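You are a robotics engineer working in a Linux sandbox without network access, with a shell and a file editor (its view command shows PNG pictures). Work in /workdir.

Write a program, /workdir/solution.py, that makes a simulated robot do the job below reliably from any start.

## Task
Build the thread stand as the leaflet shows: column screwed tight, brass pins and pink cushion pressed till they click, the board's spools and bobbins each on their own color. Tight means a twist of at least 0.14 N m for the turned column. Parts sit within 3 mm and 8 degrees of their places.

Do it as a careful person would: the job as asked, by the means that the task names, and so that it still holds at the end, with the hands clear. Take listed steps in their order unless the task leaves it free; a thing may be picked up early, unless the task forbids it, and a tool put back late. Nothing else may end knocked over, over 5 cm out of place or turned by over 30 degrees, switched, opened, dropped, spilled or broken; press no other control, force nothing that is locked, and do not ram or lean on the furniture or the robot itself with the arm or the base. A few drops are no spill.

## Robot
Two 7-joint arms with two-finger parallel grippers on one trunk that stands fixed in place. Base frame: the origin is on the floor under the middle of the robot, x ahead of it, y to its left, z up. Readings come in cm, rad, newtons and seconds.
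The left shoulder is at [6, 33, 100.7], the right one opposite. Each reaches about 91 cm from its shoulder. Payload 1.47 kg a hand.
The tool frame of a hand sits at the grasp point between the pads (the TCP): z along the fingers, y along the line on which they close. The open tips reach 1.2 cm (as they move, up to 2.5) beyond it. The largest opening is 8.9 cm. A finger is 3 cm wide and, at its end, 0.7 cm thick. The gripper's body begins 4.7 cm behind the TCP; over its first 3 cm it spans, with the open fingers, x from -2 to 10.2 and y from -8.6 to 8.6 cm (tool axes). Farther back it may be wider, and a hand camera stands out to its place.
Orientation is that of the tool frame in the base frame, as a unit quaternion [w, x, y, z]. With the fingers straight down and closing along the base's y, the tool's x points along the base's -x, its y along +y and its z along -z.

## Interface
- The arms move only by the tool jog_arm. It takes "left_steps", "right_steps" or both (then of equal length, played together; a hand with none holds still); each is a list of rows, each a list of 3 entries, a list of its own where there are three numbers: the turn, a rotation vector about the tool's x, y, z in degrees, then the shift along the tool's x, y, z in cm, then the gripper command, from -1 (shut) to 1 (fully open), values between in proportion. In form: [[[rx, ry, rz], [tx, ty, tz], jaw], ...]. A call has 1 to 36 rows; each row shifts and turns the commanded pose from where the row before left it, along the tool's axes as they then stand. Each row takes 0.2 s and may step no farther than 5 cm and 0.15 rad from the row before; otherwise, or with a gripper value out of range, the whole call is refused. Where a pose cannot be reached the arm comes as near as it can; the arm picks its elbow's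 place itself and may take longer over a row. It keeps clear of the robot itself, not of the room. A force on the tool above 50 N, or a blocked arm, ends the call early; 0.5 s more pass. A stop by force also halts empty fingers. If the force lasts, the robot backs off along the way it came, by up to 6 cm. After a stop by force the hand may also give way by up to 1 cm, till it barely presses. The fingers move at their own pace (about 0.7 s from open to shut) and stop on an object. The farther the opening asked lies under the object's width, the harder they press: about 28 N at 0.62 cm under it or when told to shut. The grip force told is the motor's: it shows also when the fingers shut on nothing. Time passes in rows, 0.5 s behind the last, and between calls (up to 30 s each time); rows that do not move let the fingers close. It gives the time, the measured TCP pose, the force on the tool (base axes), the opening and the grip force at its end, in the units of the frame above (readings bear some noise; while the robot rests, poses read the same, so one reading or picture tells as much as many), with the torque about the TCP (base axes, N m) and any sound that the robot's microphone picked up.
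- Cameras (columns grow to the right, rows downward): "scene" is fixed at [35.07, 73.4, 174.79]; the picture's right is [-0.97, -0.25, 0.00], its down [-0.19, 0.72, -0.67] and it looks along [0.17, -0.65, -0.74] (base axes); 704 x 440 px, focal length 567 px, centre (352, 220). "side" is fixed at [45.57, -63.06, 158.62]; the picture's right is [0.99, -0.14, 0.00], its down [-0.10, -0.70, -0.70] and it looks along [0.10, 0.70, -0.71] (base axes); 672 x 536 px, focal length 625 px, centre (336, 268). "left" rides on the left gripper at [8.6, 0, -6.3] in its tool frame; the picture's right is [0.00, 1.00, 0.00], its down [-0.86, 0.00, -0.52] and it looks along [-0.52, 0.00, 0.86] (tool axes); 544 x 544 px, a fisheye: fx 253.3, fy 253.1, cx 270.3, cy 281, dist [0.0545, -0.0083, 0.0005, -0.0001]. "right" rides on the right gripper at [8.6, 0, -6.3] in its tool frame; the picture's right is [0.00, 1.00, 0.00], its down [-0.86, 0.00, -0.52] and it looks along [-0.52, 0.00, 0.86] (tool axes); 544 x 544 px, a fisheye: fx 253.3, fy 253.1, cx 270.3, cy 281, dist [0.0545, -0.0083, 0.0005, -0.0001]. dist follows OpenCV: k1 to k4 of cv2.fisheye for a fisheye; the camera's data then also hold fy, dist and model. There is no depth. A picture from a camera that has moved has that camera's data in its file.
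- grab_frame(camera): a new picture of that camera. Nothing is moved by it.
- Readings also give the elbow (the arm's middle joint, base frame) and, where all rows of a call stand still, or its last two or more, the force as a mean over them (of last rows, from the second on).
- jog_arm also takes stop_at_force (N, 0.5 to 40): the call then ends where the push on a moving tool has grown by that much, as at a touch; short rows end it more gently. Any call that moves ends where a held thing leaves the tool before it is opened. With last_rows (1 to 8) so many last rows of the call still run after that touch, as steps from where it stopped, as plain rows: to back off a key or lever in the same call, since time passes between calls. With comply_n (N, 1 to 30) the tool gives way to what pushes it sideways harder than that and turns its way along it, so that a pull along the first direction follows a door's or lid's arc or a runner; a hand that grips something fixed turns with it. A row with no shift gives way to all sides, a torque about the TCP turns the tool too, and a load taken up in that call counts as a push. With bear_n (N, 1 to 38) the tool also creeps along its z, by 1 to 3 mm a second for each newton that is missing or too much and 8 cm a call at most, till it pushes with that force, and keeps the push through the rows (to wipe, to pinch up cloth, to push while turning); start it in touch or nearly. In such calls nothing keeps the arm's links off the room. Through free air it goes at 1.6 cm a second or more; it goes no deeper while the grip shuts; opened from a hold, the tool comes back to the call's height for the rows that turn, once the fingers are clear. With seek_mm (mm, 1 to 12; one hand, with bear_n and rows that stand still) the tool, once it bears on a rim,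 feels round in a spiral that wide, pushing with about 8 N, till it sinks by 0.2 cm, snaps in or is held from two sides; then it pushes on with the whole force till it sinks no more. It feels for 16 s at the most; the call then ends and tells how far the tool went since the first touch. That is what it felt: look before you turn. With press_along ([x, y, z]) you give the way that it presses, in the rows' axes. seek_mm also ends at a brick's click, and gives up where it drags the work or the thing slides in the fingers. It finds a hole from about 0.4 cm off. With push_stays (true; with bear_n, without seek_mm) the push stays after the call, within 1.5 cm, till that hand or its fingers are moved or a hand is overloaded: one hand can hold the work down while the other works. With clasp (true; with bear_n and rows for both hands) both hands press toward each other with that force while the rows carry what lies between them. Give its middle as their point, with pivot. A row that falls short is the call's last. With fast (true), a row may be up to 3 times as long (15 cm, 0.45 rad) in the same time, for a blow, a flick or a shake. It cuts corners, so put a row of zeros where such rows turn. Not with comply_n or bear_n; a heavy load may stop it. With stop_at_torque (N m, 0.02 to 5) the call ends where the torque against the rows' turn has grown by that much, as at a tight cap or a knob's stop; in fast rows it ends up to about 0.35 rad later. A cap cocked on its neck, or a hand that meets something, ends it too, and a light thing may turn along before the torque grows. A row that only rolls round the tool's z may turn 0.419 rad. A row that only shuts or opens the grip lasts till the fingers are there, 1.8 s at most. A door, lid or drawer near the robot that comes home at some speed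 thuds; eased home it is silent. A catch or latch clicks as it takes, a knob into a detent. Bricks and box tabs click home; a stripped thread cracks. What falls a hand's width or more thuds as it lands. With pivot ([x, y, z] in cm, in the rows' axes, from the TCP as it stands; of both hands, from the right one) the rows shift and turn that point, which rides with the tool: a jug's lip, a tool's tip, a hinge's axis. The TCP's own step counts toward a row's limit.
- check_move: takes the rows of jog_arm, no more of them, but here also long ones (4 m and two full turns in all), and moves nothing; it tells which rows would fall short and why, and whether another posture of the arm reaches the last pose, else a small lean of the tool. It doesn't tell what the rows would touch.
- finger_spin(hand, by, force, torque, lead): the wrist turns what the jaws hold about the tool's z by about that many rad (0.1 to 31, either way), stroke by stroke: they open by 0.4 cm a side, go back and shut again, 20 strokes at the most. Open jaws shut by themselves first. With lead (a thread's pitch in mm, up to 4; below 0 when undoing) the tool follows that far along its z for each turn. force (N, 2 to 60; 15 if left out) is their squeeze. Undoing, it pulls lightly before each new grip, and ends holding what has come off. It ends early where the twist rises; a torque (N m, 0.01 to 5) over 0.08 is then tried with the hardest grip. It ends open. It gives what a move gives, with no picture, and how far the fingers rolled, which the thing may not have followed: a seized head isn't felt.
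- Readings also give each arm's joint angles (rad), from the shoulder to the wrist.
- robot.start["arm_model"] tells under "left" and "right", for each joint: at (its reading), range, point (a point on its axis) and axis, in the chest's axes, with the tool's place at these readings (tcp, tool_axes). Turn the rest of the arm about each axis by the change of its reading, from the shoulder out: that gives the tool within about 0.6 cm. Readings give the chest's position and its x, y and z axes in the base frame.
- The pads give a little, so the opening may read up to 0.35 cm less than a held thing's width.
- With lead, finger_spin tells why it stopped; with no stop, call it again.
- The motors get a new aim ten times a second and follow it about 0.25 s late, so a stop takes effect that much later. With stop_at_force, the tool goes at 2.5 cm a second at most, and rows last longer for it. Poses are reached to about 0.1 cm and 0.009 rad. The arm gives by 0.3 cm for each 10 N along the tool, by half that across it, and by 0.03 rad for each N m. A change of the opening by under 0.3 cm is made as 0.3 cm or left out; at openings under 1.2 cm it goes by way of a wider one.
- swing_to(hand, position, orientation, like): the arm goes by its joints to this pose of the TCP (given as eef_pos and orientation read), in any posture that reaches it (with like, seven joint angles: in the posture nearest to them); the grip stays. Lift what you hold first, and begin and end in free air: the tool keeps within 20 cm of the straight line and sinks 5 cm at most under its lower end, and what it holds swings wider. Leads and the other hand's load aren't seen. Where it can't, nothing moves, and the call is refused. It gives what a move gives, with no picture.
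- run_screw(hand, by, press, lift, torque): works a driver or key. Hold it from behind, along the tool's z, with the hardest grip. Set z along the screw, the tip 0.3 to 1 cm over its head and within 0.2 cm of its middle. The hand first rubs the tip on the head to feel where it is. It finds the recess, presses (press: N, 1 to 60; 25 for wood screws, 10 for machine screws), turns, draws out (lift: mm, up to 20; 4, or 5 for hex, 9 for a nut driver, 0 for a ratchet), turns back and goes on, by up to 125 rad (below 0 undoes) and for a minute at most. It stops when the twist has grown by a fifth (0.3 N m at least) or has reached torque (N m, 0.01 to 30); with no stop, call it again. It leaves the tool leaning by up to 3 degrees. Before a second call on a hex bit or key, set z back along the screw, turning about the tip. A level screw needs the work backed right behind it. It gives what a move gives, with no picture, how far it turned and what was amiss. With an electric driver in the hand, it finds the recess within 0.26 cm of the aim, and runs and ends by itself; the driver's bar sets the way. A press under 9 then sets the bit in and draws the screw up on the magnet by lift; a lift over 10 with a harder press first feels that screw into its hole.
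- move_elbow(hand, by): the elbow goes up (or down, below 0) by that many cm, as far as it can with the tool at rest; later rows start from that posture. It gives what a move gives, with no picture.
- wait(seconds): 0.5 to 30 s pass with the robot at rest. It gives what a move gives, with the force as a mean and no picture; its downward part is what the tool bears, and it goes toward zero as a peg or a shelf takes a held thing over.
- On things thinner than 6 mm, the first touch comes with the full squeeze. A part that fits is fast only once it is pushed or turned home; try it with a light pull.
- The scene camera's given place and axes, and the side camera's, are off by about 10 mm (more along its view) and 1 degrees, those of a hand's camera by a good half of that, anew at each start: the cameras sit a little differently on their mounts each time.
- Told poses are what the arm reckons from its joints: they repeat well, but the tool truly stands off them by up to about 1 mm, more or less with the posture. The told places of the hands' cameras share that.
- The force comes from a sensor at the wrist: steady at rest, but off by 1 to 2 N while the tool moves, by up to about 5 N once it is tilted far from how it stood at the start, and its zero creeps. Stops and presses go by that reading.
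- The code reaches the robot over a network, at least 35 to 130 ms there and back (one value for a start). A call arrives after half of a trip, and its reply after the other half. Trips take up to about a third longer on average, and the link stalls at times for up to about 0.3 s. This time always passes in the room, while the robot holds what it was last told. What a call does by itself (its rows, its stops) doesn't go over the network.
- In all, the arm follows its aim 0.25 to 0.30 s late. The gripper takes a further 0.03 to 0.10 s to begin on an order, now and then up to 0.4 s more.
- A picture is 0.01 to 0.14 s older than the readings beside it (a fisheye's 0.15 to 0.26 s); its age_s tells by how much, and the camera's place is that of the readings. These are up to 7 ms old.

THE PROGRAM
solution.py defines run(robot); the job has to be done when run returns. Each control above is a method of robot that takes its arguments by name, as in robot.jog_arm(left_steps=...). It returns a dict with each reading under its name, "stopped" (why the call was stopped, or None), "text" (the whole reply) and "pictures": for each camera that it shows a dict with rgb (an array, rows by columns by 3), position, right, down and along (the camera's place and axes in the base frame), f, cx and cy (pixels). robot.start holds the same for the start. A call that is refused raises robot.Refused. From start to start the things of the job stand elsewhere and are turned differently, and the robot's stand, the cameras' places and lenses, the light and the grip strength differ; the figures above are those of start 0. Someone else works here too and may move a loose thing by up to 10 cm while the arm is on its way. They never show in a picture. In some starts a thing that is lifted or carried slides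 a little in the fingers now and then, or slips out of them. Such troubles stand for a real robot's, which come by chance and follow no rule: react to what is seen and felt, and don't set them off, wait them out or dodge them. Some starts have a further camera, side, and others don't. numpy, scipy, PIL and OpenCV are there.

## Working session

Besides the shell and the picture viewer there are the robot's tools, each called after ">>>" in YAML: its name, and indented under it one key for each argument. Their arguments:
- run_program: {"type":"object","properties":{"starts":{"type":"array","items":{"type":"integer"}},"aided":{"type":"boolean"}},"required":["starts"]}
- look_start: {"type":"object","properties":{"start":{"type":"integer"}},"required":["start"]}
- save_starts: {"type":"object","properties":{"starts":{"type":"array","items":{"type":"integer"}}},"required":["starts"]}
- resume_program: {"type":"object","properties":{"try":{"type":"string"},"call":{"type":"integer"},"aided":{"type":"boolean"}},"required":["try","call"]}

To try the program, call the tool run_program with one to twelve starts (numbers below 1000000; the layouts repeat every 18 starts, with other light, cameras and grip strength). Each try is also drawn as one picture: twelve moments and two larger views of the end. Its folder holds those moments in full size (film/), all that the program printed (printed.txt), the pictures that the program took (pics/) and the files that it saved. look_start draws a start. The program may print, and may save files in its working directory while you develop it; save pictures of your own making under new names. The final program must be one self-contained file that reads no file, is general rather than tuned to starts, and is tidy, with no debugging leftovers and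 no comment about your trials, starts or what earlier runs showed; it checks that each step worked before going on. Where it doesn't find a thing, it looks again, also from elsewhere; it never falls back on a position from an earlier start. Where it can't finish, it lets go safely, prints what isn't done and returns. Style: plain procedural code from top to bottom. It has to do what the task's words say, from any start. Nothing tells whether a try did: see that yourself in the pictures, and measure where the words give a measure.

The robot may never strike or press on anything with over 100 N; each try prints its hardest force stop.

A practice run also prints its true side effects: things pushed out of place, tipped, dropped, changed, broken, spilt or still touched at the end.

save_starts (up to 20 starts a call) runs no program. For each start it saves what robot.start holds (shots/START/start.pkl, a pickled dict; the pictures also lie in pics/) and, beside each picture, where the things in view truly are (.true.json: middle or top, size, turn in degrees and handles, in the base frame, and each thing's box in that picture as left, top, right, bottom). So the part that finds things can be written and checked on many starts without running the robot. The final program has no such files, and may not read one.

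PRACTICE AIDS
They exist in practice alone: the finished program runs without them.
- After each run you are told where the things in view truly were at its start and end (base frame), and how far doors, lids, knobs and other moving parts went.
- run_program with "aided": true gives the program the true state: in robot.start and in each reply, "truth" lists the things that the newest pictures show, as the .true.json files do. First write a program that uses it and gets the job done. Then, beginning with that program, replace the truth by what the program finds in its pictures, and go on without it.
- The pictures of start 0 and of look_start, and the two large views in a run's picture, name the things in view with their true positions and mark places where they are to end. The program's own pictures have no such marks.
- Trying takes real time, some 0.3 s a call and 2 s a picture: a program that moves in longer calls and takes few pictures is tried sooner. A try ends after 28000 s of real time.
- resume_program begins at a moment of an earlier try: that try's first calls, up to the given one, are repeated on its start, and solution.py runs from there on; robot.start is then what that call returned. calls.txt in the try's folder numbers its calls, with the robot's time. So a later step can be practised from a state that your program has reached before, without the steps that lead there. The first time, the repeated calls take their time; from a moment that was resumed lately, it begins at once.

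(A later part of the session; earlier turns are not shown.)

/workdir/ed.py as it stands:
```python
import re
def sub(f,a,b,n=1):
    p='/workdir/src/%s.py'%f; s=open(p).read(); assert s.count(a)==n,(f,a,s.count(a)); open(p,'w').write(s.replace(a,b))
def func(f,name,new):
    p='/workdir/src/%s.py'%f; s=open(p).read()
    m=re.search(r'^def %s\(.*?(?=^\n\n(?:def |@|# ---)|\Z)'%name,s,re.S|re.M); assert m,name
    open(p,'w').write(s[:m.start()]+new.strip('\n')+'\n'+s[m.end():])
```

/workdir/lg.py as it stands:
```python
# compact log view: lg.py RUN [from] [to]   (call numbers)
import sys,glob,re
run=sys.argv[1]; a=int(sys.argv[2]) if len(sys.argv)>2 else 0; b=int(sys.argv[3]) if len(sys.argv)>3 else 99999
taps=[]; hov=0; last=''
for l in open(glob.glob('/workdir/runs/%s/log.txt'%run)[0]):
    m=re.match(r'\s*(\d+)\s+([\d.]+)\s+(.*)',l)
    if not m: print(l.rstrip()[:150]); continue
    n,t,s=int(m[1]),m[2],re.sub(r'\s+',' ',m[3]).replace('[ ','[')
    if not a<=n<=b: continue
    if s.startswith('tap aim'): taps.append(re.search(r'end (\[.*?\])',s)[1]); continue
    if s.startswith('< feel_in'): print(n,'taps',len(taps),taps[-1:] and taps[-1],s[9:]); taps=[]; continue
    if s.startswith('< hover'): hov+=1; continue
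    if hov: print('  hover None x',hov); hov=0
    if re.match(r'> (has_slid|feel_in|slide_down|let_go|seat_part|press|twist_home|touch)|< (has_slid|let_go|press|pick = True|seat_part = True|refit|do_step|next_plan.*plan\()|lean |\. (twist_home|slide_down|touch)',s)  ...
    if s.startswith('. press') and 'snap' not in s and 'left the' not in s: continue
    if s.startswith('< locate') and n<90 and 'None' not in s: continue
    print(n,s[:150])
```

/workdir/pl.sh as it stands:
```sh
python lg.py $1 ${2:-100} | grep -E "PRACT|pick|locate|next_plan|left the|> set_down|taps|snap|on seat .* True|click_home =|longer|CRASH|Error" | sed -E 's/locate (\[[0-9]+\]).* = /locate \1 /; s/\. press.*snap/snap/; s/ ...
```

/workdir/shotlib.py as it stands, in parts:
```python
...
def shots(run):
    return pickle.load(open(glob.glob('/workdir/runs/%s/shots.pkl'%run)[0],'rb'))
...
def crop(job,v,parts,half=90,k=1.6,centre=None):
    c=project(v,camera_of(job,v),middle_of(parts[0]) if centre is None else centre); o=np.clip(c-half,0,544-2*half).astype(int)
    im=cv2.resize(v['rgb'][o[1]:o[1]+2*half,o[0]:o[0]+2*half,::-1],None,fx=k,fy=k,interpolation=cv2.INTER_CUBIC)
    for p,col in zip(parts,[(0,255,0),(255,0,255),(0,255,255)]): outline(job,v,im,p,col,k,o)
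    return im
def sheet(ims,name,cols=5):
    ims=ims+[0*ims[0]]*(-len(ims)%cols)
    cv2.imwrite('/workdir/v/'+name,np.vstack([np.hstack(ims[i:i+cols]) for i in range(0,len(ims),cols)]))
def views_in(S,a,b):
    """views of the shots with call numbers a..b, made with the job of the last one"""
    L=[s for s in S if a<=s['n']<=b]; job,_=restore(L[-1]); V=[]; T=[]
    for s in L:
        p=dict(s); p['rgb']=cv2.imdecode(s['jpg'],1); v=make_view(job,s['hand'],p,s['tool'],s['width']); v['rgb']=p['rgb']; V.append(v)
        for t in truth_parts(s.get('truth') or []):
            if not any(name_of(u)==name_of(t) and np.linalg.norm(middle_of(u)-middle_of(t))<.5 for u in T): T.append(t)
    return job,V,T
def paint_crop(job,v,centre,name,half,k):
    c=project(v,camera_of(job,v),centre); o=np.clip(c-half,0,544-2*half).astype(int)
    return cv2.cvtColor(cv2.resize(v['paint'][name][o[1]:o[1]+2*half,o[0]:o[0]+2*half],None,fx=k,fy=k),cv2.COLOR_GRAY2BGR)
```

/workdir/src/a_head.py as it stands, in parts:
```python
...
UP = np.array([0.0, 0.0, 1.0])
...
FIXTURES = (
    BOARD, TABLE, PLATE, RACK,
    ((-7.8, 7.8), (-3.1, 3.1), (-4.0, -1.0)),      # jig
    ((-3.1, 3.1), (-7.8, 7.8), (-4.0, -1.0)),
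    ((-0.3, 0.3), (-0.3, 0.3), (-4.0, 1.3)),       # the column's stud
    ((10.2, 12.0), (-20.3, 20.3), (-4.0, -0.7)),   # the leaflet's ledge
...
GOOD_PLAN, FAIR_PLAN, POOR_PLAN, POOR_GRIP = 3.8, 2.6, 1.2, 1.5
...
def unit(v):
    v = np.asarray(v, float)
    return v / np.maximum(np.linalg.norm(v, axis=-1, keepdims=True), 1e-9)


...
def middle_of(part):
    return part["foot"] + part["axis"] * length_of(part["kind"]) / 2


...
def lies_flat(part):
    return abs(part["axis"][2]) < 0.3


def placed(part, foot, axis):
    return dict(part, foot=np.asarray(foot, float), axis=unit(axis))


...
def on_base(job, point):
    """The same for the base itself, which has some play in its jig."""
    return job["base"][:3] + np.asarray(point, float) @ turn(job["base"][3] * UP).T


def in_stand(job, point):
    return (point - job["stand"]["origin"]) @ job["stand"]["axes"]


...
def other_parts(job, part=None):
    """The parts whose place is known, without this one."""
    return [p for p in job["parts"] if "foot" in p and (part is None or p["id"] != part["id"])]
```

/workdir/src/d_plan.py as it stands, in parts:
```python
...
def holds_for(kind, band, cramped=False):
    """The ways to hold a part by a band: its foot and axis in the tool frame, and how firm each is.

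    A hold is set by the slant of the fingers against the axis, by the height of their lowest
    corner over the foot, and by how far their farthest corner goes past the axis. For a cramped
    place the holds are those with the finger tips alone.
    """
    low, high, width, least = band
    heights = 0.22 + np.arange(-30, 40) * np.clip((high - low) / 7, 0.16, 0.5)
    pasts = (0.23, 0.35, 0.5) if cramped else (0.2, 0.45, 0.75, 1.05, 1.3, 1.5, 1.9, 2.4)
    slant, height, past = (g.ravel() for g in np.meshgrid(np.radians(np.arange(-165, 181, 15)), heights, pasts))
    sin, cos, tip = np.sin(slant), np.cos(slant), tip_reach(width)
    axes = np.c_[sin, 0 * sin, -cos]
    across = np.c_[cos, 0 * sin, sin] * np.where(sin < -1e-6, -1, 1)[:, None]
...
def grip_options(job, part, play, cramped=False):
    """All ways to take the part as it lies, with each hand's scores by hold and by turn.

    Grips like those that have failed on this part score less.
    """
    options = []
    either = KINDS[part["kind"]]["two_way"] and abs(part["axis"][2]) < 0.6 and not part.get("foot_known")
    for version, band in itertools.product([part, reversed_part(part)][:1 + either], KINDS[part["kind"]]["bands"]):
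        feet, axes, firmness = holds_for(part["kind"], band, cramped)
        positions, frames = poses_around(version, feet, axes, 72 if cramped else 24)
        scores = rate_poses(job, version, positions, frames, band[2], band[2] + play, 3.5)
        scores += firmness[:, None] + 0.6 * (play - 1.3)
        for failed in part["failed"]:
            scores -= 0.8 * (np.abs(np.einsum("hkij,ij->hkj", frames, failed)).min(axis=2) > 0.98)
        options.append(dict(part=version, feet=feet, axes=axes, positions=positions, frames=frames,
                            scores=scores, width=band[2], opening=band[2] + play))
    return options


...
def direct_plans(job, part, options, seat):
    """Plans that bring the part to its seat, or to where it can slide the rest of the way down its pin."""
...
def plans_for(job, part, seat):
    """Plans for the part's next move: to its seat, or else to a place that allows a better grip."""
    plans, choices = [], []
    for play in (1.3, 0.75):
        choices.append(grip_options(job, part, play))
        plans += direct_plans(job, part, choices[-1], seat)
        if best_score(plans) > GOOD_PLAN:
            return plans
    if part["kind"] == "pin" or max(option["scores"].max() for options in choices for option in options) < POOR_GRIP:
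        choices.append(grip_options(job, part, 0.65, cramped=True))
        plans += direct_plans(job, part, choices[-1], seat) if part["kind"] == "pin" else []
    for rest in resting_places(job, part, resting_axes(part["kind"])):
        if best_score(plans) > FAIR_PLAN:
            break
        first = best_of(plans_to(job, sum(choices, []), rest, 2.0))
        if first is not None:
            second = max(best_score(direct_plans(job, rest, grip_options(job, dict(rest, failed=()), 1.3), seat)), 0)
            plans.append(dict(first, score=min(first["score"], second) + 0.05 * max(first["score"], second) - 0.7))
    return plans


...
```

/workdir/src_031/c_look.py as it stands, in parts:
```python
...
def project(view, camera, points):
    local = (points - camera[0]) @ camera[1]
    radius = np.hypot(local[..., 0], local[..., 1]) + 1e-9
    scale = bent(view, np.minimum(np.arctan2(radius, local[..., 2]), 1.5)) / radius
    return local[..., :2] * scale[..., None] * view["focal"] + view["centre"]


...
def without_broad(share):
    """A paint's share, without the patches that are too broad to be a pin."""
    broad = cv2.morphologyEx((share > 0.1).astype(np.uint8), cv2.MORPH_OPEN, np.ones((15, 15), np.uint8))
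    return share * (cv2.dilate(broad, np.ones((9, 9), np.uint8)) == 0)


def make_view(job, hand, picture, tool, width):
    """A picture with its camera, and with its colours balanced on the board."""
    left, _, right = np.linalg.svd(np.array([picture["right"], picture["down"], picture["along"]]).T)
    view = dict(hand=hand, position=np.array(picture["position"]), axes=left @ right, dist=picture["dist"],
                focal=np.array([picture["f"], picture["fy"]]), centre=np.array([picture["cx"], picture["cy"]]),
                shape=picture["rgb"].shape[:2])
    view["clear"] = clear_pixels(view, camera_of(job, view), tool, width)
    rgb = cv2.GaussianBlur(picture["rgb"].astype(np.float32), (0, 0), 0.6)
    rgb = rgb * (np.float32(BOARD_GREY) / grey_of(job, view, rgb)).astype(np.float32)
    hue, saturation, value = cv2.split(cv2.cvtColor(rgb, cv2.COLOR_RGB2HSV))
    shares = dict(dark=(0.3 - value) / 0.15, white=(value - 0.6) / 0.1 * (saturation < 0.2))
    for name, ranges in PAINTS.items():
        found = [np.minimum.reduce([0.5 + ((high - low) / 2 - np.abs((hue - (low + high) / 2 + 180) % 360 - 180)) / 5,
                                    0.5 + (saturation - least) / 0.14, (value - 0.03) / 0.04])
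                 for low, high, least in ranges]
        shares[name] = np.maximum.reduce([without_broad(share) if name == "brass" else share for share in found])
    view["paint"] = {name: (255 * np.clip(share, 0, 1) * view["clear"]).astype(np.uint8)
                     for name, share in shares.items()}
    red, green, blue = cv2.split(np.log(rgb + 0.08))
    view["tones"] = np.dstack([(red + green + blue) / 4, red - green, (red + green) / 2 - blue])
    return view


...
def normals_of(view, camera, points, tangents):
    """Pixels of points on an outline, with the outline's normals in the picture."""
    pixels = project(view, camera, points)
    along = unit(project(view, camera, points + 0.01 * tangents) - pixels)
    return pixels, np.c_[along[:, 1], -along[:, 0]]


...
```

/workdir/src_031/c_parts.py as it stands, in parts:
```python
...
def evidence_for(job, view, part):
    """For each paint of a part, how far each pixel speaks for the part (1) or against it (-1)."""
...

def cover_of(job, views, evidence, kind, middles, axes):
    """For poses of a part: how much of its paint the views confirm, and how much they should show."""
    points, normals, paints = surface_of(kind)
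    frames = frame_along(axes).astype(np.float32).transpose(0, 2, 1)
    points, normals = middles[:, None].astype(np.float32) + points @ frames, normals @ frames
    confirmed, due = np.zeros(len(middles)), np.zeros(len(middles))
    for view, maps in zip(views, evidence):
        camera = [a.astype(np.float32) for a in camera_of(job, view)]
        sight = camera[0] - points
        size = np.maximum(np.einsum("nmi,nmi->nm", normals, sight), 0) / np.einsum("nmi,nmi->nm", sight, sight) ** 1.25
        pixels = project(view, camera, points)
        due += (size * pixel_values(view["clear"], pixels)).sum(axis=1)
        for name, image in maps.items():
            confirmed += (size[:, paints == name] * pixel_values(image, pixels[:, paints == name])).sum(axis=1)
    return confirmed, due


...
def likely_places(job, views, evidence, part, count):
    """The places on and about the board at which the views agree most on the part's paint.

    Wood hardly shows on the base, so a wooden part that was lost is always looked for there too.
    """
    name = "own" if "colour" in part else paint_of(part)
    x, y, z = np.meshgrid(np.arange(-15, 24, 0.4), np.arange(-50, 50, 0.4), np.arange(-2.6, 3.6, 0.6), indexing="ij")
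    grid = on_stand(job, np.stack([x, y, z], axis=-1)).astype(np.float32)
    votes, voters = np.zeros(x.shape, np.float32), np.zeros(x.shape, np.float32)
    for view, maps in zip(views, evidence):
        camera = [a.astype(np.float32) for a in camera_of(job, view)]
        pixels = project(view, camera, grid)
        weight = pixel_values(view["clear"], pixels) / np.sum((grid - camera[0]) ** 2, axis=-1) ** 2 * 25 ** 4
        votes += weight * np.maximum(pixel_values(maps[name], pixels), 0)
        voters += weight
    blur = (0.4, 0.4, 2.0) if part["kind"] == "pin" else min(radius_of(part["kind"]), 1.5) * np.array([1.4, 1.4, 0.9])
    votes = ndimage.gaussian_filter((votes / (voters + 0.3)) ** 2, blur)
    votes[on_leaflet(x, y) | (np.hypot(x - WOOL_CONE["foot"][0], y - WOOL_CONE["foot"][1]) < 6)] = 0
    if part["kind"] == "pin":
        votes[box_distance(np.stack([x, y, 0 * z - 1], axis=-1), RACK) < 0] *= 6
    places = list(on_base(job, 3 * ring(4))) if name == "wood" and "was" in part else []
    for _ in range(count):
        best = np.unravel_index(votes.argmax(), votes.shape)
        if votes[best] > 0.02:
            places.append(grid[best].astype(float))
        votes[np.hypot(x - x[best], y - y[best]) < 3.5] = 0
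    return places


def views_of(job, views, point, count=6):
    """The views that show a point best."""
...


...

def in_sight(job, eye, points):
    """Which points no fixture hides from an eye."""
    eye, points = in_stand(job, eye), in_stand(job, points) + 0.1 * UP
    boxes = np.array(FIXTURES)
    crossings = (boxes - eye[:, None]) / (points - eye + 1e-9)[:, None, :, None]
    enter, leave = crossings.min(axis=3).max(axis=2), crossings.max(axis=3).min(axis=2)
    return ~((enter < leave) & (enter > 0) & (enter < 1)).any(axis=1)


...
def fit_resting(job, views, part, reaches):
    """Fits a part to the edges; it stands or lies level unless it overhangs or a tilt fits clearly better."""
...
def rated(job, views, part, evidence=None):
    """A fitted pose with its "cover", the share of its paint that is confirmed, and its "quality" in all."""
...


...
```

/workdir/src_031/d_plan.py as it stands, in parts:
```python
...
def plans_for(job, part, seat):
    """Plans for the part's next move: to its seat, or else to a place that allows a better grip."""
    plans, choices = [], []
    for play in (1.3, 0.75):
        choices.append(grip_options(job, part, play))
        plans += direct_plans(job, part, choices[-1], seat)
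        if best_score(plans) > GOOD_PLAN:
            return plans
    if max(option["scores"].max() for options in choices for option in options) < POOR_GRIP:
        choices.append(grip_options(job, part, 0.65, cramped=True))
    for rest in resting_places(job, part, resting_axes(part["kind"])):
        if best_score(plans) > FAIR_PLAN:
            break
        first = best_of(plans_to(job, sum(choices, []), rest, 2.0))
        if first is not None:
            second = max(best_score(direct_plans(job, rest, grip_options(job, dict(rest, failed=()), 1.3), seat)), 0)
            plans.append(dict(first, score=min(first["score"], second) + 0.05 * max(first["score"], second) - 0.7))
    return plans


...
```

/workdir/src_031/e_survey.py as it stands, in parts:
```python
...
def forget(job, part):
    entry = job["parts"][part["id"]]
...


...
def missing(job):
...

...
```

```bash
cd /workdir && cat > t4.py <<'E'
from shotlib import *
S=shots('033_start9'); ims=[]
for a,b in ((300,327),(300,375),(400,494)):
    job,V,T=views_in(S,a,b)
    P=[t for t in T if t['kind']=='pin']; t=min(P,key=lambda t:np.linalg.norm(in_stand(job,middle_of(t))-(1.8,-1.1,.25)))
    for p in other_parts(job):
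        if p['kind']=='pin' and np.linalg.norm(middle_of(p)-middle_of(t))<1.5: forget(job,p)
    part=missing(job)[0]; ax=unit((.14,.99,0)); g=placed(part,middle_of(t)-3.8*ax,ax)
    idx=views_of(job,V,middle_of(g)); near=[V[i] for i in idx]
    f=rated(job,near,fit_resting(job,near,g,(3,2,1.5)))
    E=[evidence_for(job,v,part) for v in V]
    print(in_stand(job,middle_of(t)),in_stand(job,middle_of(f)),f['axis'],f['match'],f['cover'],len(near),[in_stand(job,p).round(1) for p in likely_places(job,V,E,part,5)])
    if b==375: ims=[crop(job,v,[f],75,1.6) for v in near]+[paint_crop(job,v,middle_of(f),'brass',75,1.6) for v in near]
sheet(ims,'a.png',len(ims)//2)
E
OMP_NUM_THREADS=1 python t4.py; bash pl.sh 033_start9 376 | head -30
```

```text
[ 1.77 -1.09  0.24] [ 1.75 -1.03  0.25] [ 0.15  0.99 -0.  ] 0.30652522935 0.2443803039041498 6 [array([-0.6, 10. ,  3.4]), array([-13. , -22.4,   3.4]), array([10.2,  7.6,  3.4]), array([-13. , -38.8,   3.4]), array([-13.4, -32. ,   1. ])]
[ 1.77 -1.09  0.24] [ 1.76 -1.08  0.25] [0.14 0.99 0.  ] 0.2547171225671937 0.2293086750322433 6 [array([14.2, 47.6,  3.4]), array([-13. , -38.8,   3.4]), array([13. , 32.8, -2.6]), array([-13.4, -32. ,   1. ]), array([-13. , -22.4,   3.4])]
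[ 1.77 -1.09  0.24] [ 1.76 -1.13  0.25] [ 0.15  0.99 -0.  ] 0.2700450582709911 0.32920486350545575 6 [array([23. , 44. ,  3.4]), array([13. , 32.8, -2.6]), array([23.8, 48. ,  2.2]), array([ 1.4, -4.4,  0.4]), array([2.6, 6.4, 0.4])]
389 longer -0.04
391 taps 2 [0.04 -0.03 0.84]  = True
397 snap 
494 < locate [30] None
494 < locate [30] None
494 > pick plan(right pin 5.4 w0.50+1.3 slant -29 lean 41 roll 36 final)
506 longer -0.01
508 taps 2 [0.02 0.02 0.71]  = True
522 > set_down right [12]
628 < locate [30] pin [3.98 3.26 0.25] [0.43 -0.9 -0. ] m0.59 c0.36
628 < locate [30] None
639 < locate [33] pin [3.99 3.25 0.25] [0.43 -0.9 -0. ] m0.66 c0.49
639 > pick plan(left pin 1.7 w0.50+0.6 slant 75 lean 14 roll 135 final)
650 < pick = False
650 > pick plan(right pin -0.5 w0.50+1.3 slant 90 lean 0 roll -9 RELAY)
661 > set_down right [1]
667 > pick plan(right pin -0.5 w0.50+1.3 slant 90 lean 0 roll -8 RELAY)
674 > set_down right [1]
680 > pick plan(right pin -0.5 w0.50+1.3 slant 90 lean 0 roll -8 RELAY)
687 > set_down right [1]
693 > pick plan(right pin -0.5 w0.50+1.3 slant 90 lean 0 roll -8 RELAY)
701 > set_down right [1]
707 > pick plan(right pin -0.5 w0.50+1.3 slant 90 lean 0 roll -8 RELAY)
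714 > set_down right [1]
720 > pick plan(right pin -0.5 w0.50+1.3 slant 90 lean 0 roll -8 RELAY)
727 > set_down right [1]
733 > pick plan(right pin -0.5 w0.50+1.3 slant 90 lean 0 roll -8 RELAY)
740 > set_down right [1]
```

View /workdir/v/a.png

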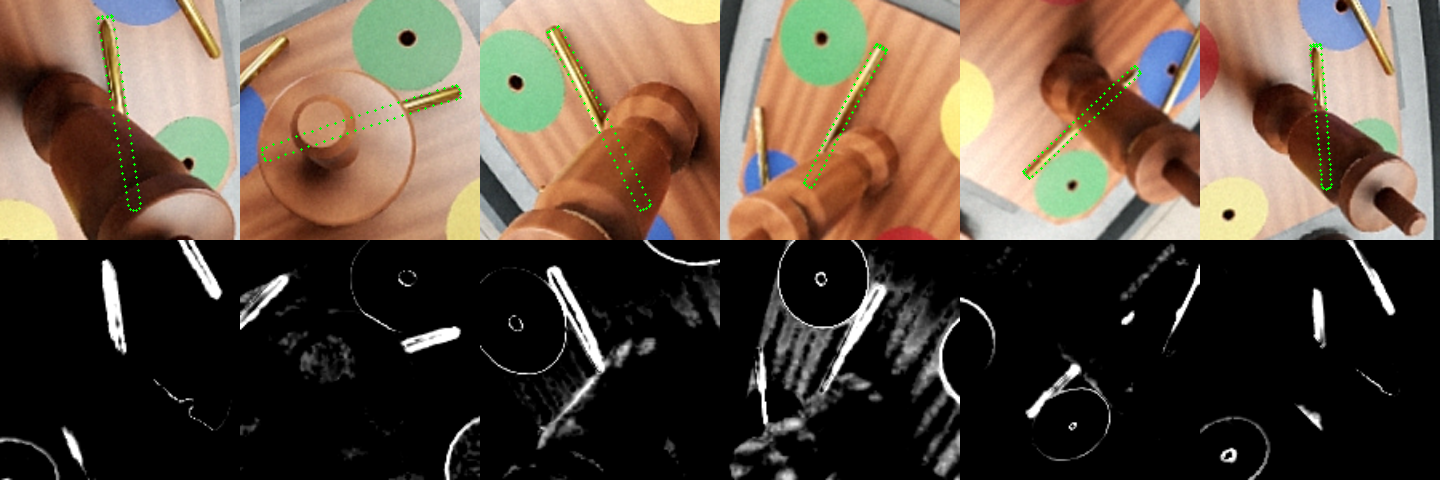

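```bash
cd /workdir && grep -E "^ *(639|64[0-9]|650) " runs/033_start9/log.txt | sed 's/  */ /g' | cut -c1-190 | tail -8; sed -n '643,650p' runs/033_start9/calls.txt; cat > e9.py <<'E'
from ed import *
import re
p='/workdir/src/c_look.py'; s=open(p).read(); s,n=re.subn(r'def without_broad.*?\n\n\n','',s,flags=re.S); assert n==1; open(p,'w').write(s)
sub('c_look','''        found = [np.minimum.reduce([0.5 + ((high - low) / 2 - np.abs((hue - (low + high) / 2 + 180) % 360 - 180)) / 5,
                                    0.5 + (saturation - least) / 0.14, (value - 0.03) / 0.04])
                 for low, high, least in ranges]
        shares[name] = np.maximum.reduce([without_broad(share) if name == "brass" else share for share in found])
''','''        shares[name] = np.maximum.reduce([
            np.minimum.reduce([0.5 + ((high - low) / 2 - np.abs((hue - (low + high) / 2 + 180) % 360 - 180)) / 5,
                               0.5 + (saturation - least) / 0.14, (value - 0.03) / 0.04])
            for low, high, least in ranges])
    shares["brass"][too_broad(shares["brass"] > 0.1, saturation)] = 0
''')
sub('c_look','''def make_view(job, hand, picture, tool, width):''','''def too_broad(mask, saturation):
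    """The patches of a mask that are too broad to be a pin, less the stripes of stronger colour on them."""
    square = np.ones((15, 15), np.uint8)
    broad = cv2.dilate(cv2.morphologyEx(mask.astype(np.uint8), cv2.MORPH_OPEN, square), np.ones((9, 9), np.uint8))
    stripes = cv2.morphologyEx(cv2.GaussianBlur(saturation, (0, 0), 1), cv2.MORPH_TOPHAT, square) > 0.15
    return (broad > 0) & ~stripes


def make_view(job, hand, picture, tool, width):''')
sub('d_plan','''    if part["kind"] == "pin" or max(option["scores"].max() for options in choices for option in options) < POOR_GRIP:
        choices.append(grip_options(job, part, 0.65, cramped=True))
        plans += direct_plans(job, part, choices[-1], seat) if part["kind"] == "pin" else []
''','''    if max(option["scores"].max() for options in choices for option in options) < POOR_GRIP:
        choices.append(grip_options(job, part, 0.65, cramped=True))
''')
sub('d_plan','''    options = []
    either =''','''    options, cramped = [], cramped or (part["kind"] == "pin" and lies_flat(part))
    either =''')
sub('d_plan','''For a cramped
    place the holds are those with the finger tips alone.''','''For a cramped
    place or a lying pin the holds are those with the finger tips alone.''')
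sub('c_parts','''def cover_of(job, views''','''def past_column(job, eye, points):
    """Which points the column, once it is screwed in, doesn't hide from an eye above it."""
    if not any(part["kind"] == "column" and part["done"] for part in job["parts"]):
        return True
    sight, top = points - eye, (on_base(job, (0, 0, 8.3)) - eye).astype(points.dtype)
    under_top = top[2] / np.minimum(sight[..., 2], -1e-3)
    nearest = np.clip(sight[..., :2] @ top[:2] / (sight[..., 0] ** 2 + sight[..., 1] ** 2 + 1e-6), under_top, 1)
    return (under_top > 1) | (np.hypot(nearest * sight[..., 0] - top[0], nearest * sight[..., 1] - top[1]) > 1.25)


def cover_of(job, views''')
sub('c_parts','''        pixels = project(view, camera, points)
        due +=''','''        size, pixels = size * past_column(job, camera[0], points), project(view, camera, points)
        due +=''')
sub('c_parts','''** 2 * 25 ** 4
''','''** 2 * 25 ** 4
        weight *= past_column(job, camera[0], grid)
''')
func('c_parts','in_sight','''
def in_sight(job, eye, points):
    """Which points neither a fixture nor the column hides from an eye."""
    start, ends = in_stand(job, eye), in_stand(job, points) + 0.1 * UP
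    crossings = (np.array(FIXTURES) - start[:, None]) / (ends - start + 1e-9)[:, None, :, None]
    enter, leave = crossings.min(axis=3).max(axis=2), crossings.max(axis=3).min(axis=2)
    return ~((enter < leave) & (enter > 0) & (enter < 1)).any(axis=1) & past_column(job, eye, points)
''')
E
python e9.py; OMP_NUM_THREADS=1 python t4.py; cat tseat.py | head -30
```

```text
 639 1071.0 < next_plan pin = plan(left pin 1.7 w0.50+0.6 slant 75 lean 14 roll 135 final)
 639 1071.0 > pick plan(left pin 1.7 w0.50+0.6 slant 75 lean 14 roll 135 final)
 644 1085.3 seen_again pin [3.99 3.25 0.25] [-0.43 0.9 0. ] -> [ 0.03 0.05 -0. ] m0.65 c0.63 true-est [-0.05 0.01 -0.01] tilt 90
 645 1085.3 . reach_around [66.29 10.93 91.47] F [-0.8 0.3 1.4] T [ 0.03 -0.11 0.02] w 1.15 0.0 the force on the tool changed by as much as was asked; the c
 647 1088.3 . reach_around [66.29 10.98 91.47] F [-1.1 0.1 1.4] T [ 0.03 -0.1 0.02] w 1.15 0.1 the force on the tool changed by as much as was asked; the c
 650 1093.3 < pick = False
 650 1093.3 < next_plan pin = plan(right pin -0.5 w0.50+1.3 slant 90 lean 0 roll -9 RELAY)
 650 1093.3 > pick plan(right pin -0.5 w0.50+1.3 slant 90 lean 0 roll -9 RELAY)
643 1085.3 s jog_arm
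644 1085.4 s grab_frame
645 1087.4 s jog_arm
646 1088.3 s jog_arm
647 1089.9 s jog_arm
648 1090.9 s jog_arm
649 1092.0 s jog_arm
650 1093.3 s jog_arm
[ 1.77 -1.09  0.24] [ 1.75 -1.03  0.25] [ 0.15  0.99 -0.  ] 0.43585277430491337 0.6352707344824718 6 [array([1.4, 2. , 3.4]), array([-0.6, 10. ,  3.4]), array([ 1.4, -4.4, -0.2]), array([-13. , -22.4,   3.4]), array([-13. , -38.8,   3.4])]
[ 1.77 -1.09  0.24] [ 1.76 -1.09  0.25] [0.15 0.99 0.  ] 0.4574802922080849 0.693234979739414 6 [array([ 1.4, -4.4, -0.2]), array([ 2.2,  1.2, -0.2]), array([14.2, 47.6,  3.4]), array([-13. , -38.8,   3.4]), array([-13. , -32. ,   3.4])]
[ 1.77 -1.09  0.24] [ 1.76 -1.13  0.25] [ 0.15  0.99 -0.  ] 0.38046091301699786 0.5827752229294838 6 [array([23.8, 48. ,  2.2]), array([ 1.4, -3.2,  0.4]), array([23. , 44.4,  3.4]), array([2.2, 1.2, 0.4]), array([2.6, 6.4, 0.4])]
from shotlib import *
def test(job,views,part,foot):
    ev=[evidence_for(job,v,part) for v in views]
    r=radius_of(part['kind'])+.3
    out=[]
    for off in np.r_[np.zeros((1,3)),r*ring(10)]:
        pose=placed(part,foot+off,UP)
        f=rated(job,views,fit_to_edges(job,views,pose,(4,3,2,1.5),((0.1,0.1,0.4),0.03)),ev); f['shift']=np.linalg.norm(f['foot']-pose['foot']); f['off']=np.linalg.norm((f['foot']-foot)[:2]); out.append(f)
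    s=out[0]; ok=s['match']+min(s['cover'],0)>.25 and s['shift']<.5
    alts=[f['quality'] for f in out[1:] if f['off']>.7*r and abs(f['foot'][2]-foot[2])<.3]
    return ok,s['quality'],max(alts,default=0),s
rng=np.random.default_rng(0)
for run in sys.argv[1:]:
  for s in shots(run):
    if s['stack'][-1:]!=['seat_part']: continue
    job,v=restore(s)
    ps=[p for p in job['parts'] if 'seat' in p and not p['seated'] and 'colour' in p]
    if not ps: continue
    part=ps[0]; foot=part['seat']['foot']
    ok,q,a,f=test(job,[v],part,foot)
    sight=foot-camera_of(job,v)[0]; h=unit(sight*(1,1,0)); r=radius_of(part['kind'])+.28
    neg=[test(job,[v],part,foot+sg*r*h) for sg in (1,-1)]
    print(run[-8:],s['n'],name_of(part).ljust(13),'down %3.0f'%angle_between(sight,-UP),int(ok),'q %.1f alt %.1f m%.2f c%.2f'%(q,a,f['match'],f['cover']),'| neg',*['%d %.1f/%.1f'%n[:3] for n in neg])
```

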